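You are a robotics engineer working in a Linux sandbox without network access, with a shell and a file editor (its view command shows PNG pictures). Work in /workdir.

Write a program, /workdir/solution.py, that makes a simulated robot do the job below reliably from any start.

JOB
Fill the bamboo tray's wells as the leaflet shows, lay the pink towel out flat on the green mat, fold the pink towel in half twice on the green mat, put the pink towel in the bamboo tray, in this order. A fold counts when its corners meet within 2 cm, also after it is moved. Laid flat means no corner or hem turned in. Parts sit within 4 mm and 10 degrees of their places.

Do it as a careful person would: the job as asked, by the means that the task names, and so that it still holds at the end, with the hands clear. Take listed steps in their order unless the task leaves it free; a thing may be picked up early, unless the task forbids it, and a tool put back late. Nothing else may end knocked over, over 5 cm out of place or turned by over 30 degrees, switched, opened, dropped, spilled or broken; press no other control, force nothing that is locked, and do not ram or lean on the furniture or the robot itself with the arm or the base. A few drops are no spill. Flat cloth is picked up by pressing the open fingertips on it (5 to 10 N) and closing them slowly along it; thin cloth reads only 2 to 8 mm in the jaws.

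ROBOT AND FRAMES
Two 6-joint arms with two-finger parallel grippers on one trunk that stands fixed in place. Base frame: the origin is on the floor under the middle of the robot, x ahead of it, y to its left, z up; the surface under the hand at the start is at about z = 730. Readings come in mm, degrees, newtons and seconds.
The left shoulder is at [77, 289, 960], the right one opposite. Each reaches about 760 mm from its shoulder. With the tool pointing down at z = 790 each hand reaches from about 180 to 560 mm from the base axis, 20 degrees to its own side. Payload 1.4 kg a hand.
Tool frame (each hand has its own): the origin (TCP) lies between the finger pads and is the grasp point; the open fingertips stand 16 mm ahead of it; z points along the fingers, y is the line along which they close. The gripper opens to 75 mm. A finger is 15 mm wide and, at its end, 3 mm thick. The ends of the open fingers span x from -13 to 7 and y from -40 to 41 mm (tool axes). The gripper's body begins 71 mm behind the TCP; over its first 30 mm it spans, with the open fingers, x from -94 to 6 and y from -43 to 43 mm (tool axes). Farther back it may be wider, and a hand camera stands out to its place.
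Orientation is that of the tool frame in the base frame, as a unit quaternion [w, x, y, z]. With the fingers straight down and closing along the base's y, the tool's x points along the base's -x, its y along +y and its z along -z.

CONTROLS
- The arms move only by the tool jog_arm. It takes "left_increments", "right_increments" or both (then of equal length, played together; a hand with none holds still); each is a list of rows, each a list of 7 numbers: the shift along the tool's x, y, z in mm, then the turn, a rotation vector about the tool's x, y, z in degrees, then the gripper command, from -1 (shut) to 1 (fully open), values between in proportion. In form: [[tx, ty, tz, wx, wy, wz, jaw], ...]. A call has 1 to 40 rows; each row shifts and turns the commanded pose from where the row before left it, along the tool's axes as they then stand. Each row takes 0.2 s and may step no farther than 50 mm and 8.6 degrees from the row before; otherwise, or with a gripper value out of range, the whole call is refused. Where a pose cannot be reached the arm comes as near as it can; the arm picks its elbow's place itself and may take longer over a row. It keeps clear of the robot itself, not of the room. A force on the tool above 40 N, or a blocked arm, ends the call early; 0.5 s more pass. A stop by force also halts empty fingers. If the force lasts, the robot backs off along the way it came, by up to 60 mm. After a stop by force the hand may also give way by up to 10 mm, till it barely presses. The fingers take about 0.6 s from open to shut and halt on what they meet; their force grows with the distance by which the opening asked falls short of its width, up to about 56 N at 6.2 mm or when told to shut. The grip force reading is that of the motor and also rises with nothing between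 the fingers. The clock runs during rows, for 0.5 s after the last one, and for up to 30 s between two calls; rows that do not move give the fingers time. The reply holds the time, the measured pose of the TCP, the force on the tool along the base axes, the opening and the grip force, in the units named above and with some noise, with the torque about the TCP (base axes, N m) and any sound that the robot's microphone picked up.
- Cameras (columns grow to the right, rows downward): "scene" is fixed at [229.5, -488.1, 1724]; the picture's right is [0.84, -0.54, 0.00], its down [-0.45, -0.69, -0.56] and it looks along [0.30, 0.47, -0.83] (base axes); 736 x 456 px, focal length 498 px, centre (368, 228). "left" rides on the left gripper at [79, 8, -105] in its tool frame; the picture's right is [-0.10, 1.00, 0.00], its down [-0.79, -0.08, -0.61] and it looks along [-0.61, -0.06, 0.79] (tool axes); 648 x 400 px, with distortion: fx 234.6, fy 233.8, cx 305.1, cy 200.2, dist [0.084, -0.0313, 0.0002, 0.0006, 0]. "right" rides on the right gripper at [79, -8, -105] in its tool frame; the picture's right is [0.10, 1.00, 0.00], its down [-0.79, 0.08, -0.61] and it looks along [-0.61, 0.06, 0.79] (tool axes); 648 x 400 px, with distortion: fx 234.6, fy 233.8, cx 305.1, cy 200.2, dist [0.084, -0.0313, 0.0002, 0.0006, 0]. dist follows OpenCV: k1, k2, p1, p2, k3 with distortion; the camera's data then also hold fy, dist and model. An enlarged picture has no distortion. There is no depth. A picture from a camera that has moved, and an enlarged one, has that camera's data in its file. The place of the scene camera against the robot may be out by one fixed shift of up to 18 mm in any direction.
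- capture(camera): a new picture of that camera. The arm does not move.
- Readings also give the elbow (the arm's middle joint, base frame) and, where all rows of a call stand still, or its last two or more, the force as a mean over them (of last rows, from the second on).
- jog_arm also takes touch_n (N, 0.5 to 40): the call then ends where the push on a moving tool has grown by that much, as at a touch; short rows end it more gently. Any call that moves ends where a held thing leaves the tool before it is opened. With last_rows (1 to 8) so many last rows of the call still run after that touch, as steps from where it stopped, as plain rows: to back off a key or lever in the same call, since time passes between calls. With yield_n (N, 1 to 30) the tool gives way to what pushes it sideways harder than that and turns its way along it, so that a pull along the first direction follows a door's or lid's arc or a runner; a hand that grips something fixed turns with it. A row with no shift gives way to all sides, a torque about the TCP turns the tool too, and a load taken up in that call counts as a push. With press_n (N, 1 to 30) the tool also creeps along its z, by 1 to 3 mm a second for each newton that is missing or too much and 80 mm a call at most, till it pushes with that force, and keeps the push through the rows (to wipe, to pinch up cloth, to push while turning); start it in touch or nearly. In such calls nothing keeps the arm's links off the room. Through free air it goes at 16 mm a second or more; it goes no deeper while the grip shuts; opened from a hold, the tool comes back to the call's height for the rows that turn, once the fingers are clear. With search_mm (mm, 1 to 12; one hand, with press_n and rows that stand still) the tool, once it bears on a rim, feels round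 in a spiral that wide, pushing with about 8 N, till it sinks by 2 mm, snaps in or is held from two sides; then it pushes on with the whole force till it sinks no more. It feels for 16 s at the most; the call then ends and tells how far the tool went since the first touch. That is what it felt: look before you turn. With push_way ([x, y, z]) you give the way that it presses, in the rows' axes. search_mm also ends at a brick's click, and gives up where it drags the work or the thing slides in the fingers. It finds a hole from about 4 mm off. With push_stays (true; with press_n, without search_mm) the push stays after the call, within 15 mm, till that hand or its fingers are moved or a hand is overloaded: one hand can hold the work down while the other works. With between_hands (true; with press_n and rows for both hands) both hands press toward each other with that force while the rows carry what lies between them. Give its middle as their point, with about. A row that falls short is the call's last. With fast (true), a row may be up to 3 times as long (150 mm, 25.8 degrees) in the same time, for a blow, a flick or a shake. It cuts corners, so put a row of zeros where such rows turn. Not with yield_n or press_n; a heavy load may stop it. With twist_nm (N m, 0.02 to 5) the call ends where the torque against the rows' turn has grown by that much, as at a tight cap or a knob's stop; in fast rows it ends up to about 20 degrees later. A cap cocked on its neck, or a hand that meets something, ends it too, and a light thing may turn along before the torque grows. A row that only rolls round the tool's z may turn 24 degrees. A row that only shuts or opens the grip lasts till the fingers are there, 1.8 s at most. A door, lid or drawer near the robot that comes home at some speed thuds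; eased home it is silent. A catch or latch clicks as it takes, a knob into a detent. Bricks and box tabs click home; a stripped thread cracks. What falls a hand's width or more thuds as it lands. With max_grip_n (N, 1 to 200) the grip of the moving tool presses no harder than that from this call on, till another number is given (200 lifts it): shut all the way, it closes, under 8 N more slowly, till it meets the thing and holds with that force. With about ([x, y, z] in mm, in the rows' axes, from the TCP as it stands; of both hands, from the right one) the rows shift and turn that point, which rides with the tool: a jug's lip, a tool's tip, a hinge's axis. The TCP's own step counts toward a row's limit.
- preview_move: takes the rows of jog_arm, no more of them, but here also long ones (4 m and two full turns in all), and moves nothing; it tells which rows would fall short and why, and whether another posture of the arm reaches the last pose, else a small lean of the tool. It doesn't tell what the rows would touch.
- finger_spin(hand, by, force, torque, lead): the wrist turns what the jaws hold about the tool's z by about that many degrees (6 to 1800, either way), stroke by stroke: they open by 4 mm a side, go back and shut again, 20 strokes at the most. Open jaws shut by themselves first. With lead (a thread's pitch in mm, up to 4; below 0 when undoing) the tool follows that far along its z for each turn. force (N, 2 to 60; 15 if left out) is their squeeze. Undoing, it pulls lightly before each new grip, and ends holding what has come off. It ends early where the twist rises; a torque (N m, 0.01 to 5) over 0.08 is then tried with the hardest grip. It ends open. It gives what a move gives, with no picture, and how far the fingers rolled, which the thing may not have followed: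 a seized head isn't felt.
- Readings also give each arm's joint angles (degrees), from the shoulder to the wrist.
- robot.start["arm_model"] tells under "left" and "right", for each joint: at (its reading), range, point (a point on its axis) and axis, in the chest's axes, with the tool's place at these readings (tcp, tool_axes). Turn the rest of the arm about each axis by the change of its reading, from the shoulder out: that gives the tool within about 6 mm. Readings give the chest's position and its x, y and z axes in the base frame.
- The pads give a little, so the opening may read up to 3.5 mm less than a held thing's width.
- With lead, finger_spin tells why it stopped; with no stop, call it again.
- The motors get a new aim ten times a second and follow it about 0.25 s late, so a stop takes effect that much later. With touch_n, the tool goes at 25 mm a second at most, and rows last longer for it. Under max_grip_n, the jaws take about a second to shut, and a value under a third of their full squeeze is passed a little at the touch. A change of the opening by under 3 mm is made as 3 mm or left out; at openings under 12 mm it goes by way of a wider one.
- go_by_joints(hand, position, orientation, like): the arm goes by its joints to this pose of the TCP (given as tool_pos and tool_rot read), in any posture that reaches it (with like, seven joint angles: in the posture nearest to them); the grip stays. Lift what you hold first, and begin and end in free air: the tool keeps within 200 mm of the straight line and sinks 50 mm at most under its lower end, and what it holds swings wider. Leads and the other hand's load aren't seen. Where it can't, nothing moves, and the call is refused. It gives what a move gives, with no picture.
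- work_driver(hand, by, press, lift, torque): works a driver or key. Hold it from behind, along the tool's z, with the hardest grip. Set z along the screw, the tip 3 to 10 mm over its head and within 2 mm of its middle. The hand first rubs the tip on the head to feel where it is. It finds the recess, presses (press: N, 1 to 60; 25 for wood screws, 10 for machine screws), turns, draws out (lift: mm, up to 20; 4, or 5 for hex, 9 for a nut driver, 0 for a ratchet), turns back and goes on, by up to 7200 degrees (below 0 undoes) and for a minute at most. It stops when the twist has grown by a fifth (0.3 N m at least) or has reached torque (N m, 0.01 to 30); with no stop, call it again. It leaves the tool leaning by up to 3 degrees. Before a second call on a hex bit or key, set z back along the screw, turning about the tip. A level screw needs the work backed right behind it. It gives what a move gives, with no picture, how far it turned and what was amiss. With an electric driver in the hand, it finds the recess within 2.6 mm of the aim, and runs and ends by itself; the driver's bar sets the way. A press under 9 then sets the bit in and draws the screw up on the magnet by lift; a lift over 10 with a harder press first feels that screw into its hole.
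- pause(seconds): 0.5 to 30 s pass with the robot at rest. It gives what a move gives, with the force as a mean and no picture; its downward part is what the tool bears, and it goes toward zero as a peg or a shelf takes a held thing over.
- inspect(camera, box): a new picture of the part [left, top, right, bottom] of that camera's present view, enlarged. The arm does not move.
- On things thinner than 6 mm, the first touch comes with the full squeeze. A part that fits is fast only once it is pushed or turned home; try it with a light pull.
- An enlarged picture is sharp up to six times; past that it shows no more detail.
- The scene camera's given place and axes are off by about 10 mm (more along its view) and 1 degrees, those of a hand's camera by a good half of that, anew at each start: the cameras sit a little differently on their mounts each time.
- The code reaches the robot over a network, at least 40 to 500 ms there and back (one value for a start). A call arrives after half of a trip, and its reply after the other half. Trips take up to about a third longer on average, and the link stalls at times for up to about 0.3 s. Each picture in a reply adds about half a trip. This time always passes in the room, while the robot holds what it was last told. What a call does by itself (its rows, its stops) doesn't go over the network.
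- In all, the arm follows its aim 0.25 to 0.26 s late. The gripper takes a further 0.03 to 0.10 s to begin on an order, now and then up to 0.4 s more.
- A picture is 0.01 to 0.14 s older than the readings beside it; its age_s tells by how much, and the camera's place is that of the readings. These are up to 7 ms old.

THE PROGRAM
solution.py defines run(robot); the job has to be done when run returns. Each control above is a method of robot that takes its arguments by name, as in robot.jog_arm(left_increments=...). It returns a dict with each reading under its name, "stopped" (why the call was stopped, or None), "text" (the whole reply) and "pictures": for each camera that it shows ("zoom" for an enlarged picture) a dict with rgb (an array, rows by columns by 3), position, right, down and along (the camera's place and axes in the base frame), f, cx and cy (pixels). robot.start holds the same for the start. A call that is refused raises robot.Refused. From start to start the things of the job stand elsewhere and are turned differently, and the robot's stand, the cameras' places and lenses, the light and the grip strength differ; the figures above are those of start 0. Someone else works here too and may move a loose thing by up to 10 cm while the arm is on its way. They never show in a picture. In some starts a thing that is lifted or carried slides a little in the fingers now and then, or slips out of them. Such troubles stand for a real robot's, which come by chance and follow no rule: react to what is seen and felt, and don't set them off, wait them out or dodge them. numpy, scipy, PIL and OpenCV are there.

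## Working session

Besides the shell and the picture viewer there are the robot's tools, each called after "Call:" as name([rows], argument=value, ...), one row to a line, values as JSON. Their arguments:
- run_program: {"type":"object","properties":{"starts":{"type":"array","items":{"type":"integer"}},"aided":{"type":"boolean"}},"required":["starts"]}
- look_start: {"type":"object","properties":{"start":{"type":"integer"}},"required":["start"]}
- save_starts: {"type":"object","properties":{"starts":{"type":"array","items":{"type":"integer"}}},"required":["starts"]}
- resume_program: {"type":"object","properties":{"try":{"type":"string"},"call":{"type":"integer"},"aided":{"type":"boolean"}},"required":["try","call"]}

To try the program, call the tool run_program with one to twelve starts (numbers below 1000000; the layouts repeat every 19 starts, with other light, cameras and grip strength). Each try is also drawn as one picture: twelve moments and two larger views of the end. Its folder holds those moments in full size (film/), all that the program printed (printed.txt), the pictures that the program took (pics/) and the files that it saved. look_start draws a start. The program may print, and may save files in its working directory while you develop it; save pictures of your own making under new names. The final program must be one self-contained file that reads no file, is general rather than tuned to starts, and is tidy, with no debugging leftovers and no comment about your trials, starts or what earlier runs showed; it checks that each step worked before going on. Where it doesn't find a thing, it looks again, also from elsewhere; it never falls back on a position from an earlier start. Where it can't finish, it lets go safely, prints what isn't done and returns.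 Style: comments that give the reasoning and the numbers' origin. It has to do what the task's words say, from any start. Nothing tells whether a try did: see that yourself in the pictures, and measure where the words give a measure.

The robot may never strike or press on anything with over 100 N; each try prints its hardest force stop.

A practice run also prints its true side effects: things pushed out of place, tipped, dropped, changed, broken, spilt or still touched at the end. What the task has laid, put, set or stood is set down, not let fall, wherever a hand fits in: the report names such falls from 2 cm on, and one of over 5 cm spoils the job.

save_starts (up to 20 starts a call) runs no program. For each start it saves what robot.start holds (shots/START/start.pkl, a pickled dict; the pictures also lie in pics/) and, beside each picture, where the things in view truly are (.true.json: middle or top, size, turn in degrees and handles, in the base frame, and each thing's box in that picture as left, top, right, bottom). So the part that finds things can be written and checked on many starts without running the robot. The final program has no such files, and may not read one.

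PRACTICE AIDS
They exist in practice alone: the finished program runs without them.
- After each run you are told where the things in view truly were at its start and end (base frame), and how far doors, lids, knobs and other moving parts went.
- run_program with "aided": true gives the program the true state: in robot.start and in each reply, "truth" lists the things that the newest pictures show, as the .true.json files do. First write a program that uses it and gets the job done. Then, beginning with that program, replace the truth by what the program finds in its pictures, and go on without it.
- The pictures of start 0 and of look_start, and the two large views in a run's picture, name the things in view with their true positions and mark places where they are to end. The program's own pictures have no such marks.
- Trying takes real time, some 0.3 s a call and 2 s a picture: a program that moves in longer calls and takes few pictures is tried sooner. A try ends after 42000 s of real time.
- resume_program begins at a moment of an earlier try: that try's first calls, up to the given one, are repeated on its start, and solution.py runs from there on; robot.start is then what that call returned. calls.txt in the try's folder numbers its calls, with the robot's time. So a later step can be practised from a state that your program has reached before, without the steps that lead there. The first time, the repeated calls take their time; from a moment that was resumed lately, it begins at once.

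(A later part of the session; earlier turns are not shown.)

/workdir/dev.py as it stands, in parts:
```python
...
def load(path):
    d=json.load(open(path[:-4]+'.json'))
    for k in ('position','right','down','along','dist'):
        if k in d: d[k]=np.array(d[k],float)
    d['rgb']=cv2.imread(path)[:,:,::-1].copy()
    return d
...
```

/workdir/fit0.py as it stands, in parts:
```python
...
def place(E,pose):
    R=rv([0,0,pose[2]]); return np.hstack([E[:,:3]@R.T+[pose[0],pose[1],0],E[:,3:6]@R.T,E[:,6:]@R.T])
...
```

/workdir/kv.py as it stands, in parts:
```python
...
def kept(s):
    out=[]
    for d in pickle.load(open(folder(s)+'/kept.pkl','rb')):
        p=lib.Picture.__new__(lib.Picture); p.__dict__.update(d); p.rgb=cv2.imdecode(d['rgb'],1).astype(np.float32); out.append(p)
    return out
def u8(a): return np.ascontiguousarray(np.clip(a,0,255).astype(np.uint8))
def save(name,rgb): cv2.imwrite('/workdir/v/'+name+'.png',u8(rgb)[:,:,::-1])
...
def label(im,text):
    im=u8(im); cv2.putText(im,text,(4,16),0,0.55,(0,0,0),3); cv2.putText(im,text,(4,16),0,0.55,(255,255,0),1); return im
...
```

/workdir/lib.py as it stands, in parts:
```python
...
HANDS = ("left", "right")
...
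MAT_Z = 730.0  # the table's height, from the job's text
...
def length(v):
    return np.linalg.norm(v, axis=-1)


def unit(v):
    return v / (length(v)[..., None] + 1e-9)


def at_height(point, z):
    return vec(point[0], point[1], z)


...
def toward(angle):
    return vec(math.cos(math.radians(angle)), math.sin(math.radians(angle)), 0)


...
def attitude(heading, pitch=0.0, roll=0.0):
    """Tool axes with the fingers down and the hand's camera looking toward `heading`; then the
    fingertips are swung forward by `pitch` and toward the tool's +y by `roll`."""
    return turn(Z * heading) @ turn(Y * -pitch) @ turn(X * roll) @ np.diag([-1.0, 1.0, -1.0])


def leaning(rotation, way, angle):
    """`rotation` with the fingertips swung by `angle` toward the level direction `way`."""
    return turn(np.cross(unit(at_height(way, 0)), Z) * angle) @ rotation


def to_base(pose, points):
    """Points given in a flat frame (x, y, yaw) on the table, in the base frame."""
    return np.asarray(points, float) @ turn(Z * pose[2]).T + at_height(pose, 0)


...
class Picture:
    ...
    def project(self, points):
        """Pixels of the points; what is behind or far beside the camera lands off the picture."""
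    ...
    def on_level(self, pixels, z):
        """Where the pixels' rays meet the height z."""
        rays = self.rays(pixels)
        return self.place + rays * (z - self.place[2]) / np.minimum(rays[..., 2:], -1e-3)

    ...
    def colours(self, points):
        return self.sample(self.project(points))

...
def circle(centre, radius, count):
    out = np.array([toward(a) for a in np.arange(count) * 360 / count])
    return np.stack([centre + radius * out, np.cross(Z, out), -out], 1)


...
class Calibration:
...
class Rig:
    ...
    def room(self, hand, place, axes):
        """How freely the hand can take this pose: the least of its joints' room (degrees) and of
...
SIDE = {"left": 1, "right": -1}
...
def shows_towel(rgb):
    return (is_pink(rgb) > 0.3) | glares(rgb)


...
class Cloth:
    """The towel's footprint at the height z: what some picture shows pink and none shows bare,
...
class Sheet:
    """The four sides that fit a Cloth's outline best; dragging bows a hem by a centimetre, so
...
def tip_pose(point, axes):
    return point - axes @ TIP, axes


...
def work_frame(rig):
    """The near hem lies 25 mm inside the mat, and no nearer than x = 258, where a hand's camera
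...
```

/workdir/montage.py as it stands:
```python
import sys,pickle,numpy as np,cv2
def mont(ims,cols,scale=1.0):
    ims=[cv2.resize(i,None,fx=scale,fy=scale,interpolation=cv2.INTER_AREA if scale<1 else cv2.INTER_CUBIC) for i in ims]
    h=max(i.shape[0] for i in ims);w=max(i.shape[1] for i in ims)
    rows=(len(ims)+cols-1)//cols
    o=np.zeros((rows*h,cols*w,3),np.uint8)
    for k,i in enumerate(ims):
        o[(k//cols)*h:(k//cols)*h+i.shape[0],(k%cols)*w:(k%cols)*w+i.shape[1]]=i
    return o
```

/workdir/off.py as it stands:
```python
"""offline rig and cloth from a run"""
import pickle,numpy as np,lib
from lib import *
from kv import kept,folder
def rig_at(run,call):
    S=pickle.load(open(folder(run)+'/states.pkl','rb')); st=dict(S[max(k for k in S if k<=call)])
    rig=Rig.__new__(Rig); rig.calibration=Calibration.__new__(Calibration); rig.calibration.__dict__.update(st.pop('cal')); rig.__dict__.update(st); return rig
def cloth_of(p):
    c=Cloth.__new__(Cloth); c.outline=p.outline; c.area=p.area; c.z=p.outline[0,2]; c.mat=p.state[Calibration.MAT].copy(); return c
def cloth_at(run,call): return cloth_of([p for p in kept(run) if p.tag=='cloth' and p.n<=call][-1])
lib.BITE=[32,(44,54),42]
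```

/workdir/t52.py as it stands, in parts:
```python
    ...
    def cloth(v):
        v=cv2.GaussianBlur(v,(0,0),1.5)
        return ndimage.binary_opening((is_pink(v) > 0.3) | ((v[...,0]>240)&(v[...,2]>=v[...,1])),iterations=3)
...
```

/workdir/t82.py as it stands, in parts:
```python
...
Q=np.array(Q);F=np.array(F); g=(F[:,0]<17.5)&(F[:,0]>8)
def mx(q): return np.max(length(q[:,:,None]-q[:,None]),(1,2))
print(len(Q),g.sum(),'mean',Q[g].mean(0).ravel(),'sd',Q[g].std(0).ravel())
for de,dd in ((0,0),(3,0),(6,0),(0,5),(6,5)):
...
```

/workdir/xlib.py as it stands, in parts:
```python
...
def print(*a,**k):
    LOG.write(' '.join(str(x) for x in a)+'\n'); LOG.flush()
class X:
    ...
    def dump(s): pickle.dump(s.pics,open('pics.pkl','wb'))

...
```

```bash
cd /workdir; python fl.py 095 101 102 104 105; cat > t83.py <<'E'
import pickle,numpy as np,itertools
from lib import *
np.set_printoptions(suppress=True,linewidth=200,precision=1)
R=pickle.load(open('flips.pkl','rb')); D=[]
for d in R:
    if 'T' not in d: continue
    P,T=d['P'][d['idx']],d['T'][d['idx']]
    def fr(out,C):
        c=Cloth.__new__(Cloth); c.outline=out; s=Sheet(c,unit(at_height(C.mean(0)-out.mean(0),0))); return np.stack([s.along,s.across]).T,s
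    if 'outT' not in d: continue
    A,s=fr(d['outP'],P); B,s2=fr(d['outT'],T)
    p=(P-P[2])@A; t=(T-T[2])@B
    # change relative to L3
    print(d['run'],'before',(p-p[0]).round().astype(int).ravel()[2:],'after',(t-t[0]).round().astype(int).ravel()[2:],'delta vs L3',(t-p).round().astype(int)[[0,1,3]].ravel(),'w',d['wp'],'pinch',((d['tp']-P[[0,2,3]])@A)[:,0].round())
    D.append((t-p)[[0,1,3]].ravel())
D=np.array(D); print(np.median(D,0),1.48*np.median(abs(D-np.median(D,0)),0),len(D))
E
python t83.py
```

```text
91
095_start19 before [ -2 -10   1  -5 -16  -3] after [11 -5 13 -2 -1  1] delta vs L3 [-12  -4   1   1   3   0] w 13.9 pinch [-44. -45. -28.]
095_start20 before [  0  -7   0  -2 -14   4] after [14  0 16  3  6 10] delta vs L3 [-16  -5  -1   2   4   1] w 15.0 pinch [-47. -47. -34.]
095_start23 before [  3 -11  -4 -10 -11  -7] after [11 -7  7 -6  3 -1] delta vs L3 [-11  -3  -3   1   3   2] w 14.5 pinch [-47. -43. -35.]
095_start26 before [  5  -9  -2   0 -14   9] after [ 7 -4  3  8 -9 19] delta vs L3 [-5 -8 -4 -3  0  2] w 12.2 pinch [-43. -40. -28.]
095_start27 before [  2  -8   1   1 -15   2] after [15 -4 18  3  6  9] delta vs L3 [-17  -3  -5   1   4   4] w 14.6 pinch [-49. -49. -33.]
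095_start31 before [ -3  -7   0   0 -17  -1] after [ 9 -2 13  2  0  5] delta vs L3 [-13  -2  -1   3   4   4] w 15.1 pinch [-51. -51. -33.]
095_start32 before [  3  -7  -5  -6 -17   2] after [ 11 -10   6  -7  -4  -5] delta vs L3 [-10   1  -2  -1   3  -5] w 11.7 pinch [-42. -38. -25.]
095_start33 before [ -2 -10   0  -6 -17  -4] after [  1  -6   1  -7 -16  -4] delta vs L3 [-1  1  2  5  0  1] w 14.6 pinch [-52. -52. -35.]
095_start36 before [  0 -15  -7 -12 -21  -4] after [ -6 -17  -1  -7 -11   0] delta vs L3 [ -5  -5 -11  -7   4  -1] w 12.6 pinch [-44. -38. -24.]
101_start38 before [ -2 -13   9 -20  -3 -14] after [  7  -7  19 -17   8  -6] delta vs L3 [-9 -4  0  2  2  4] w 13.8 pinch [-36. -45. -33.]
101_start40 before [  3 -11   3 -13 -20 -16] after [  7  -9   2 -18 -12 -20] delta vs L3 [1 5 5 7 9 1] w 12.5 pinch [-42. -45. -22.]
101_start41 before [ -4 -21   7 -28 -12 -23] after [ -9 -25   8 -29  -7 -23] delta vs L3 [-1  1 -5 -2  4  1] w 13.6 pinch [-34. -42. -23.]
101_start46 before [  1 -12  19 -11   3  -4] after [ 7 -6 24 -9 10 -2] delta vs L3 [-4 -3  2  3  3 -1] w 12.9 pinch [-33. -52. -36.]
101_start49 before [-1 -7 10 -7  0 -2] after [ 6 -4 15 -7  5 -9] delta vs L3 [-5  0  3  3  1 -6] w 14.7 pinch [-32. -42. -32.]
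102_start45 before [ -4 -22  -3 -12 -21 -10] after [  2 -23   4  -9 -11  -5] delta vs L3 [-6 -4 -1 -5  4  1] w 14.5 pinch [-50. -47. -29.]
102_start47 before [ -6 -12  -7 -11 -30  -5] after [  4 -11  -3 -10 -21 -12] delta vs L3 [-4 -1  7  0  5 -8] w 13.1 pinch [-50. -43. -20.]
102_start48 before [-4 -7 23  4  1  9] after [-11 -12  14  -3  -2  10] delta vs L3 [9 7 2 2 7 8] w 13.5 pinch [-31. -54. -32.]
102_start50 before [  0  -7  -3  -1 -20  10] after [  2  -4  -1   1 -14  16] delta vs L3 [-2 -2  0  0  4  3] w 16.5 pinch [-49. -46. -29.]
102_start53 before [ -4 -14  20  -7  -7  -7] after [ -2 -11  24  -6   6  -4] delta vs L3 [-4 -1 -2  2  9  2] w 13.0 pinch [-35. -55. -28.]
104_start59 before [ -1  -9 -14 -19 -33 -18] after [  4  -9 -12 -14 -26 -12] delta vs L3 [-1 -5  4 -6  5  0] w 13.6 pinch [-48. -34. -15.]
104_start61 before [ -7  -7  35 -10   9 -10] after [ -8  -9  30 -15  11 -10] delta vs L3 [6 5 5 2 8 4] w 12.2 pinch [-18. -53. -27.]
104_start64 before [ 3 19 -5 11 10  1] after [15 24 11 20 23  8] delta vs L3 [-16  -9  -4  -4  -3  -2] w 14.0 pinch [-40. -35. -50.]
104_start65 before [ -2 -15  -9 -13 -18 -12] after [10 -9 -2 -7 -8 -5] delta vs L3 [-7 -6  5  0  4  1] w 13.0 pinch [-49. -40. -31.]
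104_start67 before [  6  -8  -4 -21 -15 -15] after [  7  -5  -5 -22 -12 -11] delta vs L3 [1 1 3 5 5 5] w 13.1 pinch [-43. -40. -28.]
104_start69 before [  0  -6  -2  -1 -15   7] after [13 -3  6  4  1  8] delta vs L3 [-8 -4  5 -1  8 -3] w 13.2 pinch [-41. -40. -27.]
104_start70 before [  0  -8   2 -11 -17 -13] after [  9 -13   4 -17 -11 -14] delta vs L3 [-2  7  7  2  4  5] w 13.0 pinch [-47. -49. -30.]
104_start71 before [  2  -8  -1  -5 -16  -1] after [ 16  -2  10  -6  -4 -10] delta vs L3 [-11   1   3   8   1  -8] w 12.7 pinch [-42. -41. -26.]
104_start73 before [  6  -8  -5 -10 -13  -5] after [  8  -9  -1 -16 -10 -14] delta vs L3 [-4  6 -2  4 -1 -4] w 13.2 pinch [-41. -36. -27.]
104_start75 before [ -1  -5   6  -3 -13   0] after [ 6 -1 12  1 -4 11] delta vs L3 [-6 -4  1  1  4  7] w 14.1 pinch [-43. -50. -30.]
105_start78 before [  2 -11   5  -6 -12  -4] after [  4 -11   9 -10  -5  -3] delta vs L3 [-3  4 -1  4  4  5] w 14.5 pinch [-46. -52. -34.]
105_start78 before [  0  -7   1  -5 -12  -4] after [ 8 -1  2 -6 -5 -8] delta vs L3 [-2  1  6  7  5 -3] w 12.8 pinch [-42. -43. -30.]
105_start79 before [ 1 -9  9  1 -9 -1] after [ 21 -18  34  -9  21  -8] delta vs L3 [-25  10  -5   1   6   3] w 14.6 pinch [-46. -55. -37.]
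105_start80 before [-2 -6 22  5 -2 10] after [-3 -6 20  4  3 11] delta vs L3 [3 1 2 1 8 2] w 13.5 pinch [-36. -58. -34.]
105_start83 before [ -3 -10   2  -2 -18  -3] after [ 7 -6 11 -2 -2  3] delta vs L3 [-9 -1  1  3  6  4] w 13.2 pinch [-47. -49. -29.]
105_start84 before [  0 -10 -11  -6 -19  -3] after [14 -7  0 -7 -7 -5] delta vs L3 [-11   1   3   4   2   0] w 11.1 pinch [-45. -34. -26.]
105_start85 before [  1  -7   3  -3 -15  -4] after [ 13  -7  14  -9  -1 -15] delta vs L3 [-10   6   1   6   3  -5] w 12.9 pinch [-46. -49. -31.]
105_start85 before [ -2  -8  -8  -3 -23  -3] after [ 8 -2  5 -1 -8 -6] delta vs L3 [-13  -2  -2   5   3  -5] w 13.8 pinch [-47. -39. -23.]
105_start87 before [  1  -6  -5  -3 -22  -1] after [13 -3  8  0 -7 -3] delta vs L3 [-13  -3  -1   0   2  -5] w 12.6 pinch [-45. -40. -23.]
105_start88 before [ -2  -5  -2   0 -18   3] after [  4  -4   2   3 -10  11] delta vs L3 [-4 -3  2 -2  4  5] w 12.8 pinch [-47. -45. -29.]
105_start88 before [ -2  -6   3   1 -11   4] after [ 5 -6  7 -2 -6  4] delta vs L3 [-4  3  3  3  1  4] w 13.0 pinch [-46. -49. -36.]
105_start90 before [  3  -7  -4  -5 -14  -2] after [12 -4  8 -4  3 -1] delta vs L3 [-13   0  -3   3   4   1] w 12.0 pinch [-47. -43. -34.]
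105_start90 before [-2 -5 19  1  6  3] after [ 0 -5 18  0  8  1] delta vs L3 [ 1  1  3  1  3 -1] w 12.7 pinch [-34. -53. -41.]
105_start96 before [ -3 -16  21   1   0   4] after [  1 -11  20  -3   3   8] delta vs L3 [2 4 6 9 5 7] w 13.2 pinch [-31. -52. -31.]
[-5.  -0.9  1.1  2.   3.8  1.3] [6.5 3.8 3.7 2.9 2.  3.9] 43
```

```bash
cd /workdir; cat > t84.py <<'E'
exec(open('t82.py').read().split("print(len(Q)")[0])
import io,contextlib
Qg=Q[g]
with contextlib.redirect_stdout(io.StringIO()):
    ns={}; exec(open('t83.py').read().replace("D.append((t-p)[[0,1,3]].ravel())","D.append([*(t-p)[[0,1,3]].ravel(),-p[0,0]])"),ns)
D=ns['D']; D=D[abs(D[:,0])<20]; k=np.polyfit(D[:,6],D[:,0],1); print(k); res=D[:,:6].copy(); res[:,0]-=np.polyval(k,D[:,6])
for de in (0,4):
  print('excess cut',de)
  for b in (0,-2,-4):
    row=[]
    for a in (0,2,4,6,8):
        q=Qg.copy(); q[:,2:]+=(a,b); q[:,1:3,1]+=de; m=mx(q)
        t=np.repeat(q,len(res),0); r=np.tile(res,(len(q),1)).reshape(-1,3,2); t[:,0,0]+=np.polyval(k,t[:,2,0]-t[:,0,0]); t[:,[0,1,3]]+=r; mt=mx(t); mm=np.repeat(m,len(res))
        row.append(f'{a},{b}: mat {(m<=20).mean():.2f} tray {(mt<=20).mean():.2f} both {((mt<=20)&(mm<=20)).mean():.2f}')
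    print(' | '.join(row))
E
python t84.py
cat > t85.py <<'E'
from off import *
import glob
for run in ('105_start78','105_start80','105_start84','105_start85','105_start88','105_start83'):
    rig=rig_at(run,300); work=work_frame(rig); out=[]
    for u,z in ((-30,155),(-15,136),(20,122),(60,105),(105,62),(150,17)):
        r=[]
        for hand in HANDS:
            best=None
            for lean in range(0,75,5):
                ax=leaning(attitude(work[2]-90*SIDE[hand]),-toward(work[2]),lean)
                if rig.room(hand,*tip_pose(to_base(work,(u,SIDE[hand]*190,MAT_Z+z)),ax))>1: best=lean
            r.append(best)
        out.append(r)
    print(run,work.round(),out)
E
python t85.py
```

```text
[ 0.3 -6.6]
excess cut 0
0,0: mat 0.69 tray 0.74 both 0.62 | 2,0: mat 0.78 tray 0.77 both 0.70 | 4,0: mat 0.80 tray 0.77 both 0.71 | 6,0: mat 0.82 tray 0.75 both 0.71 | 8,0: mat 0.80 tray 0.71 both 0.66
0,-2: mat 0.78 tray 0.79 both 0.70 | 2,-2: mat 0.84 tray 0.81 both 0.75 | 4,-2: mat 0.86 tray 0.80 both 0.75 | 6,-2: mat 0.84 tray 0.76 both 0.72 | 8,-2: mat 0.82 tray 0.72 both 0.67
0,-4: mat 0.80 tray 0.81 both 0.73 | 2,-4: mat 0.80 tray 0.82 both 0.73 | 4,-4: mat 0.86 tray 0.80 both 0.75 | 6,-4: mat 0.86 tray 0.77 both 0.72 | 8,-4: mat 0.82 tray 0.71 both 0.66
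excess cut 4
0,0: mat 0.82 tray 0.82 both 0.75 | 2,0: mat 0.86 tray 0.83 both 0.78 | 4,0: mat 0.88 tray 0.83 both 0.79 | 6,0: mat 0.88 tray 0.80 both 0.77 | 8,0: mat 0.90 tray 0.75 both 0.74
0,-2: mat 0.84 tray 0.84 both 0.78 | 2,-2: mat 0.88 tray 0.85 both 0.80 | 4,-2: mat 0.94 tray 0.85 both 0.83 | 6,-2: mat 0.94 tray 0.82 both 0.81 | 8,-2: mat 0.92 tray 0.77 both 0.76
0,-4: mat 0.84 tray 0.86 both 0.78 | 2,-4: mat 0.88 tray 0.86 both 0.81 | 4,-4: mat 0.94 tray 0.85 both 0.84 | 6,-4: mat 0.96 tray 0.83 both 0.83 | 8,-4: mat 0.92 tray 0.78 both 0.76
105_start78 [258. 145.  -2.] [[30, 35], [30, 35], [30, 30], [30, 25], [30, 25], [30, 20]]
105_start80 [258. 185.   0.] [[40, 25], [40, 25], [40, 25], [35, 20], [35, 15], [30, 10]]
105_start84 [288. 330.   0.] [[None, None], [None, None], [30, None], [25, None], [25, None], [20, None]]
105_start85 [258. 145.  -0.] [[40, 35], [40, 35], [40, 30], [35, 25], [35, 25], [30, 20]]
105_start88 [258. 145.  -1.] [[30, 30], [35, 30], [35, 30], [30, 25], [30, 25], [30, 20]]
105_start83 [275. 185.   1.] [[35, 20], [40, 25], [35, 20], [35, 15], [35, 15], [30, 5]]
```

```bash
cd /workdir; cat kv.py | head -30; cat > gd.py <<'E'
"""gate dataset: list of dicts with views and true corners (bottom to top)"""
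import kv,cv2,numpy as np,sys,glob,pickle
from lib import *
def tcorners(p):
    T={ (t['name'],k):t[k] for t in p.truth for k in t}
    return to_base(p.state[Calibration.MAT],np.array(T['pink towel','own_corners'],float)-at_height(T['green mat','top'],0))
def load(runs):
    S=[]
    for f in sorted(sum((glob.glob(f'runs/{r}_*') for r in runs),[])):
        cur=None
        for p in kv.kept(f[5:]):
            if p.tag=='cloth': cur=None; out=p.outline
            if p.tag in('zT','zM','zB','zA'):
                if cur is None:
                    C=tcorners(p); cur=dict(run=f[5:8]+'_'+f[14:],n=p.n,C=C[np.argsort(C[:,2])],along=p.along,floor=p.floor,corner=p.corner,outline=out); S.append(cur)
                    cur['max']=max(length((a-b)[:2]) for a in C for b in C)
                p.truth=None; cur[p.tag]=p
    return S
if __name__=='__main__':
    S=load(sys.argv[1:]); pickle.dump(S,open('gate.pkl','wb')); print(len(S),[(s['run'],round(s['max']),''.join(k[1] for k in s if k[0]=='z'),s['floor']>731) for s in S])
E
python gd.py 105
cat > t86.py <<'E'
import kv,cv2,numpy as np,sys,pickle
from lib import *
from montage import mont
S=pickle.load(open('gate.pkl','rb')); ims=[]
for i in eval(sys.argv[1]):
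    s=S[i]; al=s['along']; ac=np.cross(al,Z); z=s['C'][3,2]+3
    for tag in sys.argv[2].split(','):
        if tag not in s: ims.append(np.zeros((250,250,3),np.uint8)); continue
        p=s[tag]; out,aside=np.mgrid[-45:30:0.3,-45:30:0.3]; P=at_height(s['corner'],z)+out[...,None]*al-aside[...,None]*ac
        v=p.colours(P); v=kv.u8(v*min(2.5,200/np.percentile(v,80)))
        for k,c in enumerate(s['C']):
            q=p.on_level(p.project(c+3*Z),z)-s['corner']; cv2.circle(v,(int((-q@ac+45)/0.3),int((q@al+45)/0.3)),2,[(255,0,0),(0,255,0),(0,0,255),(255,255,0)][k],-1)
        ims.append(kv.label(v,f"{i}{tag[1]} {s['max']:.0f} {np.degrees(np.arctan2(length((p.place-s['corner'])[:2]),p.place[2]-z)):.0f}"))
kv.save('a',mont(ims,6))
E
python t86.py "range(0,8)" zT,zM,zB
```

```text
"""kept.pkl viewer: kv.py run [sel] [cols] [width]; sel = tag names or indices (comma list, a:b ranges)"""
import sys,pickle,glob,numpy as np,cv2
import lib
from montage import mont
def folder(s):
    g=sorted(glob.glob('/workdir/runs/*'+s)) if not s[0].isdigit() or '_' not in s else sorted(glob.glob('/workdir/runs/'+s))
    return g[-1]
def kept(s):
    out=[]
    for d in pickle.load(open(folder(s)+'/kept.pkl','rb')):
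        p=lib.Picture.__new__(lib.Picture); p.__dict__.update(d); p.rgb=cv2.imdecode(d['rgb'],1).astype(np.float32); out.append(p)
    return out
def u8(a): return np.ascontiguousarray(np.clip(a,0,255).astype(np.uint8))
def save(name,rgb): cv2.imwrite('/workdir/v/'+name+'.png',u8(rgb)[:,:,::-1])
def tr(p,name,key='centre'):
    for t in p.truth or []:
        if t['name']==name and key in t: return np.array(t[key])
def label(im,text):
    im=u8(im); cv2.putText(im,text,(4,16),0,0.55,(0,0,0),3); cv2.putText(im,text,(4,16),0,0.55,(255,255,0),1); return im
def select(K,sel):
    idx=[]
    for s in sel.split(','):
        if ':' in s: idx+=list(range(len(K)))[slice(*[int(x) if x else None for x in s.split(':')])]
        elif s.lstrip('-').isdigit(): idx.append(int(s)%len(K))
        else: idx+=[i for i,p in enumerate(K) if p.tag.startswith(s)]
    return sorted(set(idx))
if __name__=='__main__':
    K=kept(sys.argv[1])
    if len(sys.argv)<3: print(' '.join(f'{i}:{p.tag}#{p.n}' for i,p in enumerate(K))); sys.exit()
    idx=select(K,sys.argv[2]); cols=int(sys.argv[3]) if len(sys.argv)>3 else 3; w=int(sys.argv[4]) if len(sys.argv)>4 else 500
42 [('105_78', 14, 'TMB', False), ('105_78', 16, 'TMB', True), ('105_78', 12, 'TMB', False), ('105_78', 15, 'TMB', True), ('105_79', 16, 'TMB', False), ('105_79', 35, 'TMB', True), ('105_80', 20, 'TMB', False), ('105_80', 28, 'TMB', False), ('105_80', 25, 'TMB', True), ('105_81', 21, 'TMB', False), ('105_81', 23, 'TMB', False), ('105_83', 22, 'TMB', False), ('105_83', 26, 'TMB', False), ('105_83', 15, 'TMB', False), ('105_83', 14, 'TMB', True), ('105_84', 19, 'TMB', False), ('105_84', 20, 'TMB', False), ('105_84', 20, 'TMB', True), ('105_85', 14, 'TMB', False), ('105_85', 16, 'TMB', True), ('105_85', 35, 'TMB', False), ('105_85', 22, 'TMB',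 False), ('105_85', 16, 'TMB', True), ('105_87', 25, 'TMB', False), ('105_87', 19, 'TMB', False), ('105_87', 16, 'TMB', False), ('105_87', 20, 'TMB', True), ('105_88', 16, 'TMB', False), ('105_88', 21, 'TMB', True), ('105_88', 21, 'TMB', False), ('105_88', 15, 'TMB', False), ('105_88', 15, 'TMB', True), ('105_90', 16, 'TMB', False), ('105_90', 13, 'TMB', True), ('105_90', 25, 'TMB', False), ('105_90', 22, 'TMB', False), ('105_90', 19, 'TMB', True), ('105_96', 25, 'TMB', False), ('105_96', 28, 'TMB', False), ('105_96', 20, 'TMB', False), ('105_96', 31, 'TMB', False), ('105_96', 20, 'TMB', True)]
```

View /workdir/v/a.png

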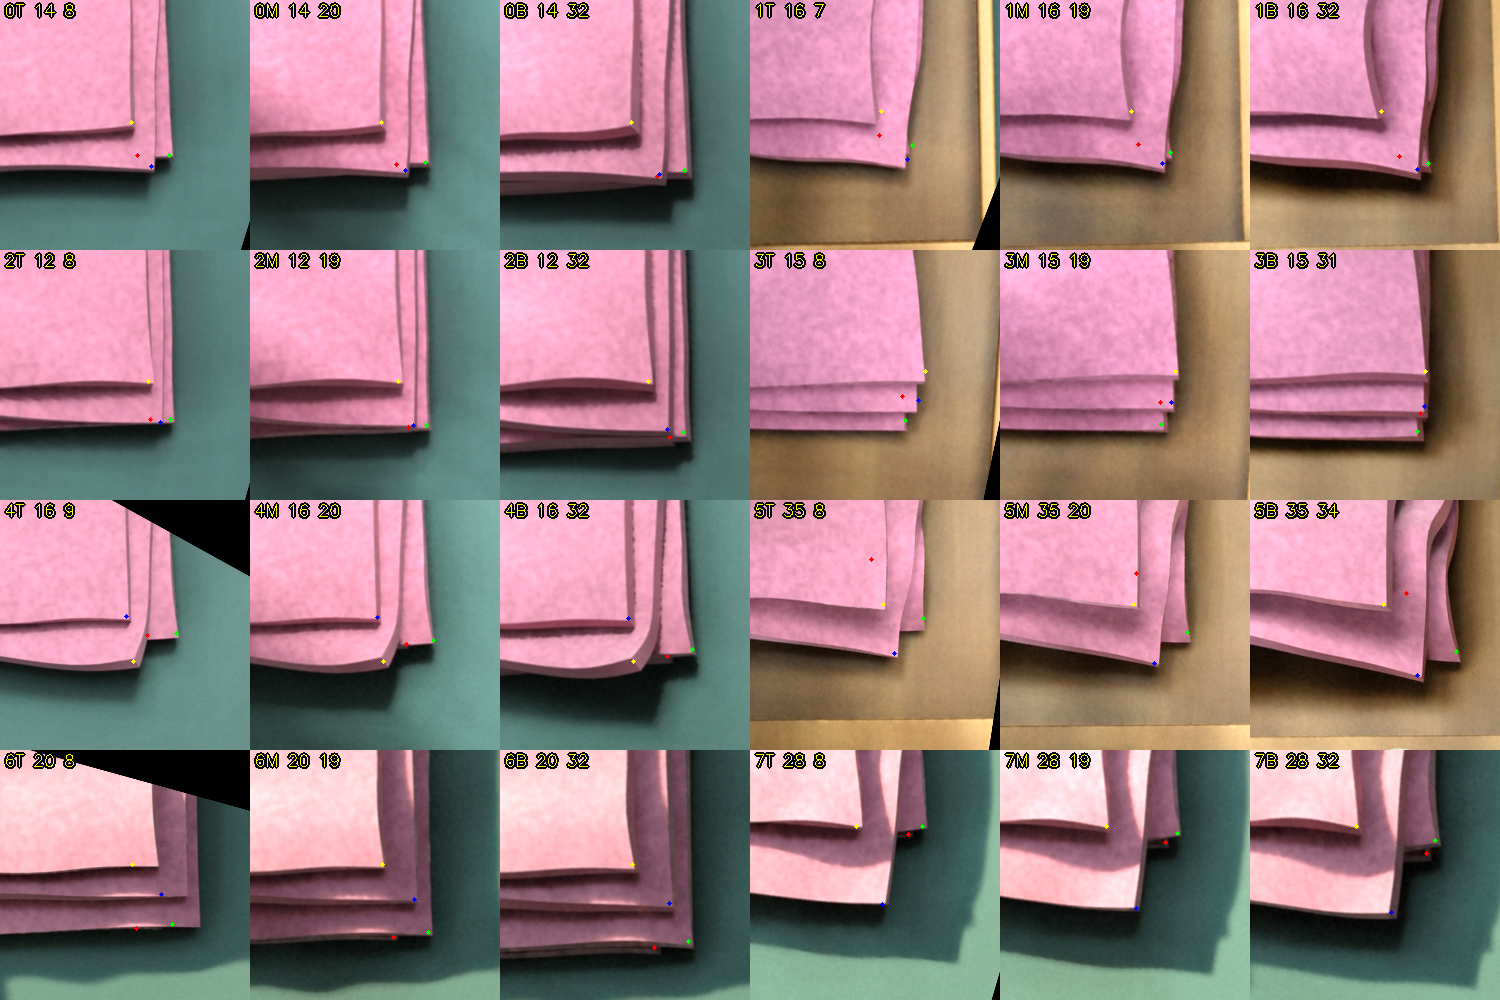

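```bash
cd /workdir; cat > t87.py <<'E'
import kv,cv2,numpy as np,sys,pickle
from lib import *
from montage import mont
S=pickle.load(open('gate.pkl','rb')); ims=[]
CELL=0.4; PAR=dict(s1=1.2,s2=3.0,sa=3,L=40,k=3.0,vote=0.8,low=9)
exec(sys.argv[3] if len(sys.argv)>3 else '')
def detect(s,tag,s1,s2,sa,L,k,vote,low):
    p=s[tag]; al=s['along']; ac=np.cross(al,Z); z=s['floor']+24
    out,aside=np.mgrid[-56:28:CELL,-56:28:CELL]; P=at_height(s['corner'],z)+out[...,None]*al-aside[...,None]*ac
    rgb=p.colours(P); light=np.log(rgb[...,1]+10); cloth=shows_towel(cv2.GaussianBlur(rgb,(0,0),1))
    ok=ndimage.binary_erosion(rgb.max(-1)>1,iterations=8,border_value=1)
    arms=[]
    for im,cl,o in ((light,cloth,ok),(light.T,cloth.T,ok.T)):
        step=ndimage.gaussian_filter(im,(s1,sa),(1,0))-ndimage.gaussian_filter(im,(s2,sa),(1,0))
        noise=1.48*np.median(abs(step[cl&o])); near=np.roll(cl,4,0)
        v=np.float32(np.clip(step/(k*noise),-1,1)*(near&o)); best=0
        for slope in np.linspace(-0.3,0.3,17):
            ker=np.zeros((2*L+1,2*L+1),np.float32); j=np.arange(L); ker[L+np.int32(np.round(slope*j)),L-j]=1/L
            best=np.maximum(best,abs(cv2.filter2D(v,-1,ker,borderType=cv2.BORDER_CONSTANT)))
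        arms.append(best)
    sc=np.minimum(arms[0],arms[1].T); m=sc>vote
    return rgb,sc,m,P
def measure(s,tag,par):
    rgb,sc,m,P=detect(s,tag,**par); p=s[tag]
    if not m.any(): return 99,rgb,m,P
    Q=P[m]; d=unit(s['along']-np.cross(s['along'],Z)); top=Q[np.argmin(Q@d)]
    Q2=p.on_level(p.project(Q),top[2]-par['low'])
    return max(length((Q2-top)[:,:2]).max(),0),rgb,m,P
if __name__=='__main__':
  for tag in sys.argv[2].split(','):
    E=[]
    for i,s in enumerate(S):
        if tag not in s: continue
        est,rgb,m,P=measure(s,tag,PAR); C=s['C']; E.append(est-s['max'])
        if i in eval(sys.argv[1]):
            v=kv.u8(rgb*min(2.5,200/np.percentile(rgb,80))); v[m]=(0,255,255)
            ims.append(kv.label(v,f"{i}{tag[1]} {s['max']:.0f} {est:.0f}"))
    E=np.array(E); print(tag,'med',np.median(E).round(1),'mad',(1.48*np.median(abs(E-np.median(E)))).round(1),E.round().astype(int).tolist())
  if ims: kv.save('a',mont(ims,7))
E
python t87.py "[]" zT,zM,zB; python t87.py "range(42)" zM >/dev/null
```

```text
zT med 5.8 mad 1.7 [8, 7, 7, 4, 5, -15, 9, 3, -1, 7, 7, 6, 1, 7, 5, 6, 8, 5, 6, 3, 13, 6, 3, 1, 7, 6, 3, 7, 6, 6, 6, 5, 7, 5, 1, -4, -3, 7, -1, 7, 0, 7]
zM med 6.9 mad 2.5 [9, 7, 8, 4, 5, -12, 10, 4, 0, 7, 5, 8, 2, 9, 6, 7, 9, 7, 7, 1, 17, 6, 3, 2, 10, 7, 4, 8, 8, 8, 8, 8, 9, 8, 2, -4, -3, 8, 1, 8, 0, 8]
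zB med 9.7 mad 2.4 [12, 10, 11, 6, 8, -6, 13, 5, 2, 8, 7, 11, 5, 12, 10, 11, 12, 9, 10, 4, 15, 10, 9, 3, 12, 9, 7, 10, 11, 9, 10, 10, 11, 10, 3, -2, -2, 11, 2, 10, 1, 11]
```

View /workdir/v/a.png

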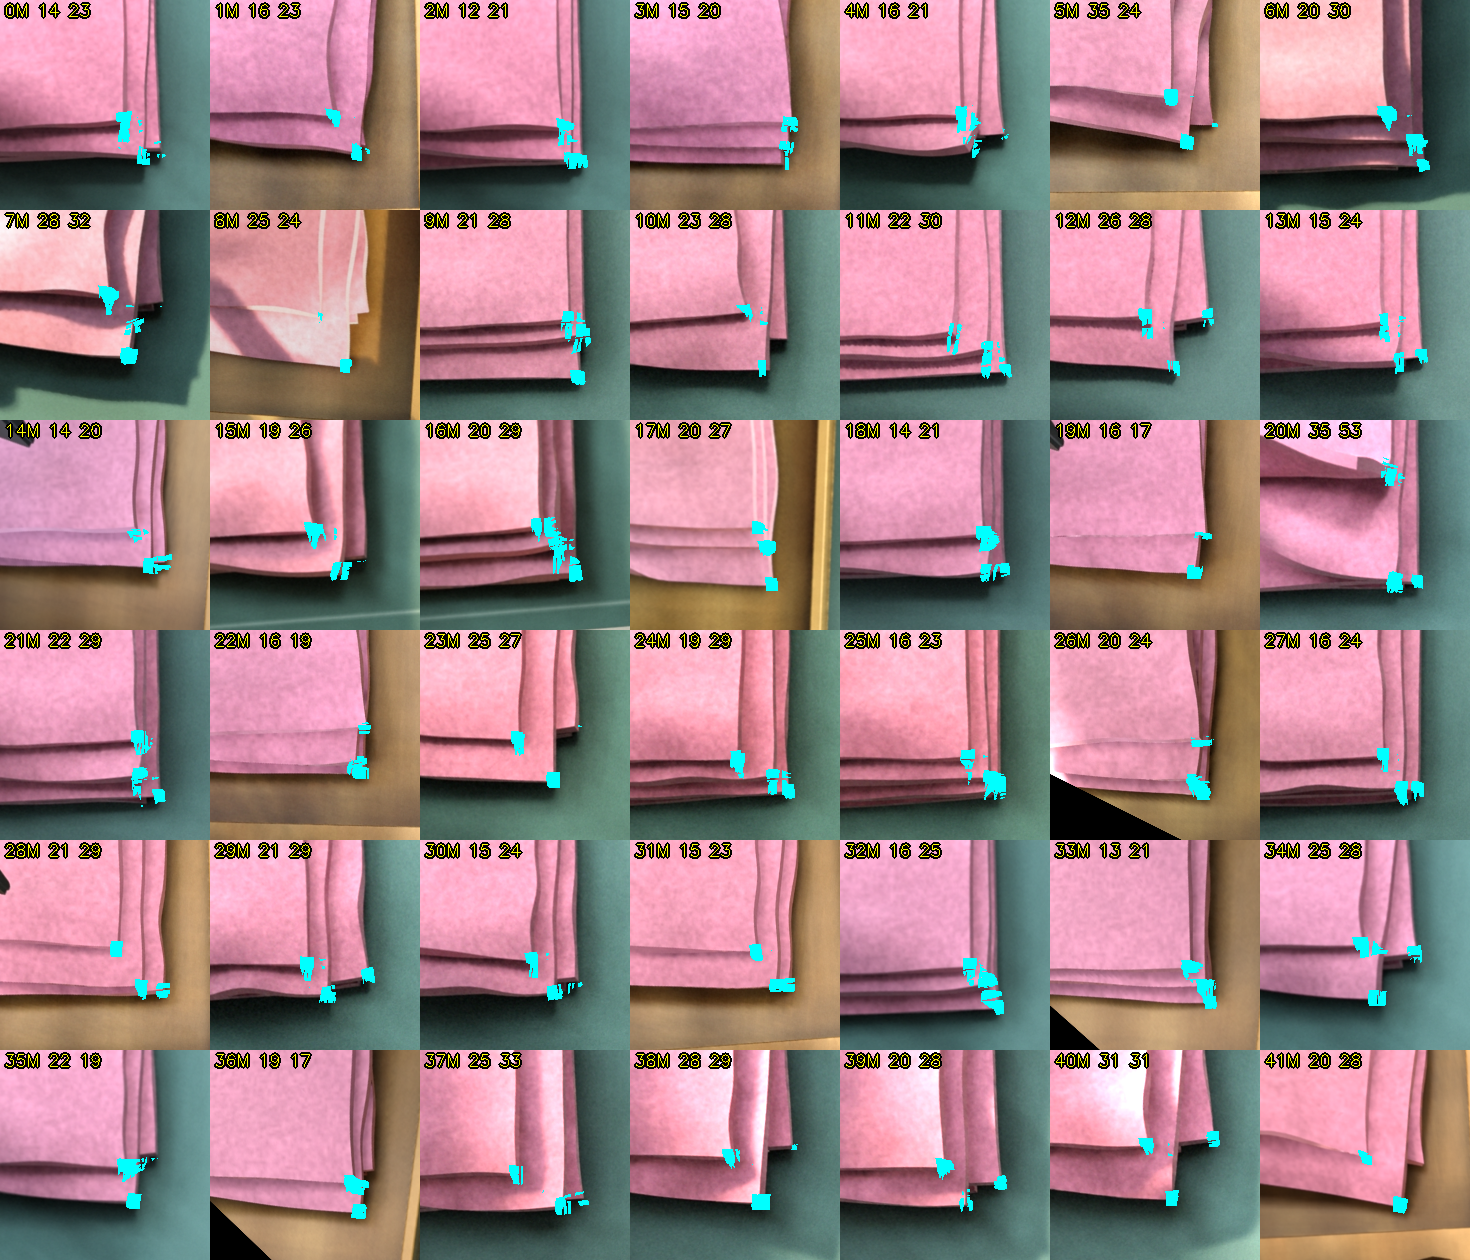

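```bash
cd /workdir; cat > t88.py <<'E'
import sys
A=sys.argv; sys.argv=A[:3]
exec(open('t87.py').read().split("def measure")[0])
from scipy import signal
PAR.update(low=11,prom=1.0,blob=4.5)
exec(A[3] if len(A)>3 else '')
def measure(s,tag,low,prom,blob,**par):
    rgb,sc,m,P=detect(s,tag,low=low,**par); p=s[tag]
    if not m.any(): return 99,rgb,[],P
    Q=P[m]; d=unit(s['along']-np.cross(s['along'],Z)); top=Q[np.argmin(Q@d)]; top=Q[length(Q-top)<blob].mean(0)
    w,r=np.mgrid[-34:34:0.4,-25:50:0.25]; G=top+w[...,None]*np.cross(d,Z)+r[...,None]*d
    c=shows_towel(cv2.GaussianBlur(p.colours(G),(0,0),1.5)); c=ndimage.binary_opening(c,np.ones((3,3)))
    lab,_=ndimage.label(c); c=lab==lab[85,40]
    last=np.where(c.any(1),c.shape[1]-1-np.argmax(c[:,::-1],1),0)
    pk=signal.find_peaks(last*0.25,prominence=prom)[0]; T=G[pk,last[pk]]
    T2=p.on_level(p.project(T),top[2]-low) if len(T) else T
    al=np.vstack([T2,top])[:,:2]
    return length(al[:,None]-al).max(),rgb,[top,*T],P
for tag in A[2].split(','):
    E=[]
    for i,s in enumerate(S):
        est,rgb,pts,P=measure(s,tag,**PAR); C=s['C']; E.append(est-s['max'])
        if i in eval(A[1]):
            v=kv.u8(rgb*min(2.5,200/np.percentile(rgb,80)))
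            for q in pts: a,b=np.unravel_index(np.argmin(length(P-q)),P.shape[:2]); cv2.circle(v,(int(b),int(a)),2,(0,255,255),-1)
            ims.append(kv.label(v,f"{i}{tag[1]} {s['max']:.0f} {est:.0f}"))
    E=np.array(E); print(tag,'med',np.median(E).round(1),'mad',(1.48*np.median(abs(E-np.median(E)))).round(1),(E-np.median(E)).round().astype(int).tolist())
if ims: kv.save('a',mont(ims,7))
E
python t88.py "[]" zT,zM,zB; python t88.py "range(42)" zT >/dev/null
```

```text
zT med 0.4 mad 1.3 [1, 0, 1, 0, -1, -20, 3, -1, 0, 1, 1, 0, -1, 1, -1, 2, 2, -1, 0, -1, 8, 0, -1, -1, 1, 0, -1, 1, 0, 1, 2, 0, 1, -1, -2, -1, -1, 1, -2, 2, -1, 0]
zM med 1.3 mad 2.0 [1, 0, 1, -1, -1, -19, 3, -2, -1, 0, 0, 0, -2, 2, -2, 2, 2, -1, 0, -5, 10, -1, -2, -3, 2, 0, -3, 0, 1, 1, 1, 1, 1, 0, -4, -2, -2, 1, -3, 1, -3, 1]
zB med 3.3 mad 2.4 [2, -1, 1, -2, -2, -14, 3, -5, -4, 0, -2, 1, -4, 2, 1, 1, 3, -1, 0, -5, 5, 1, 1, -7, 2, 0, -1, 1, 2, -2, 1, 1, 1, 1, -6, -10, -5, 1, -5, 0, -5, 0]
```

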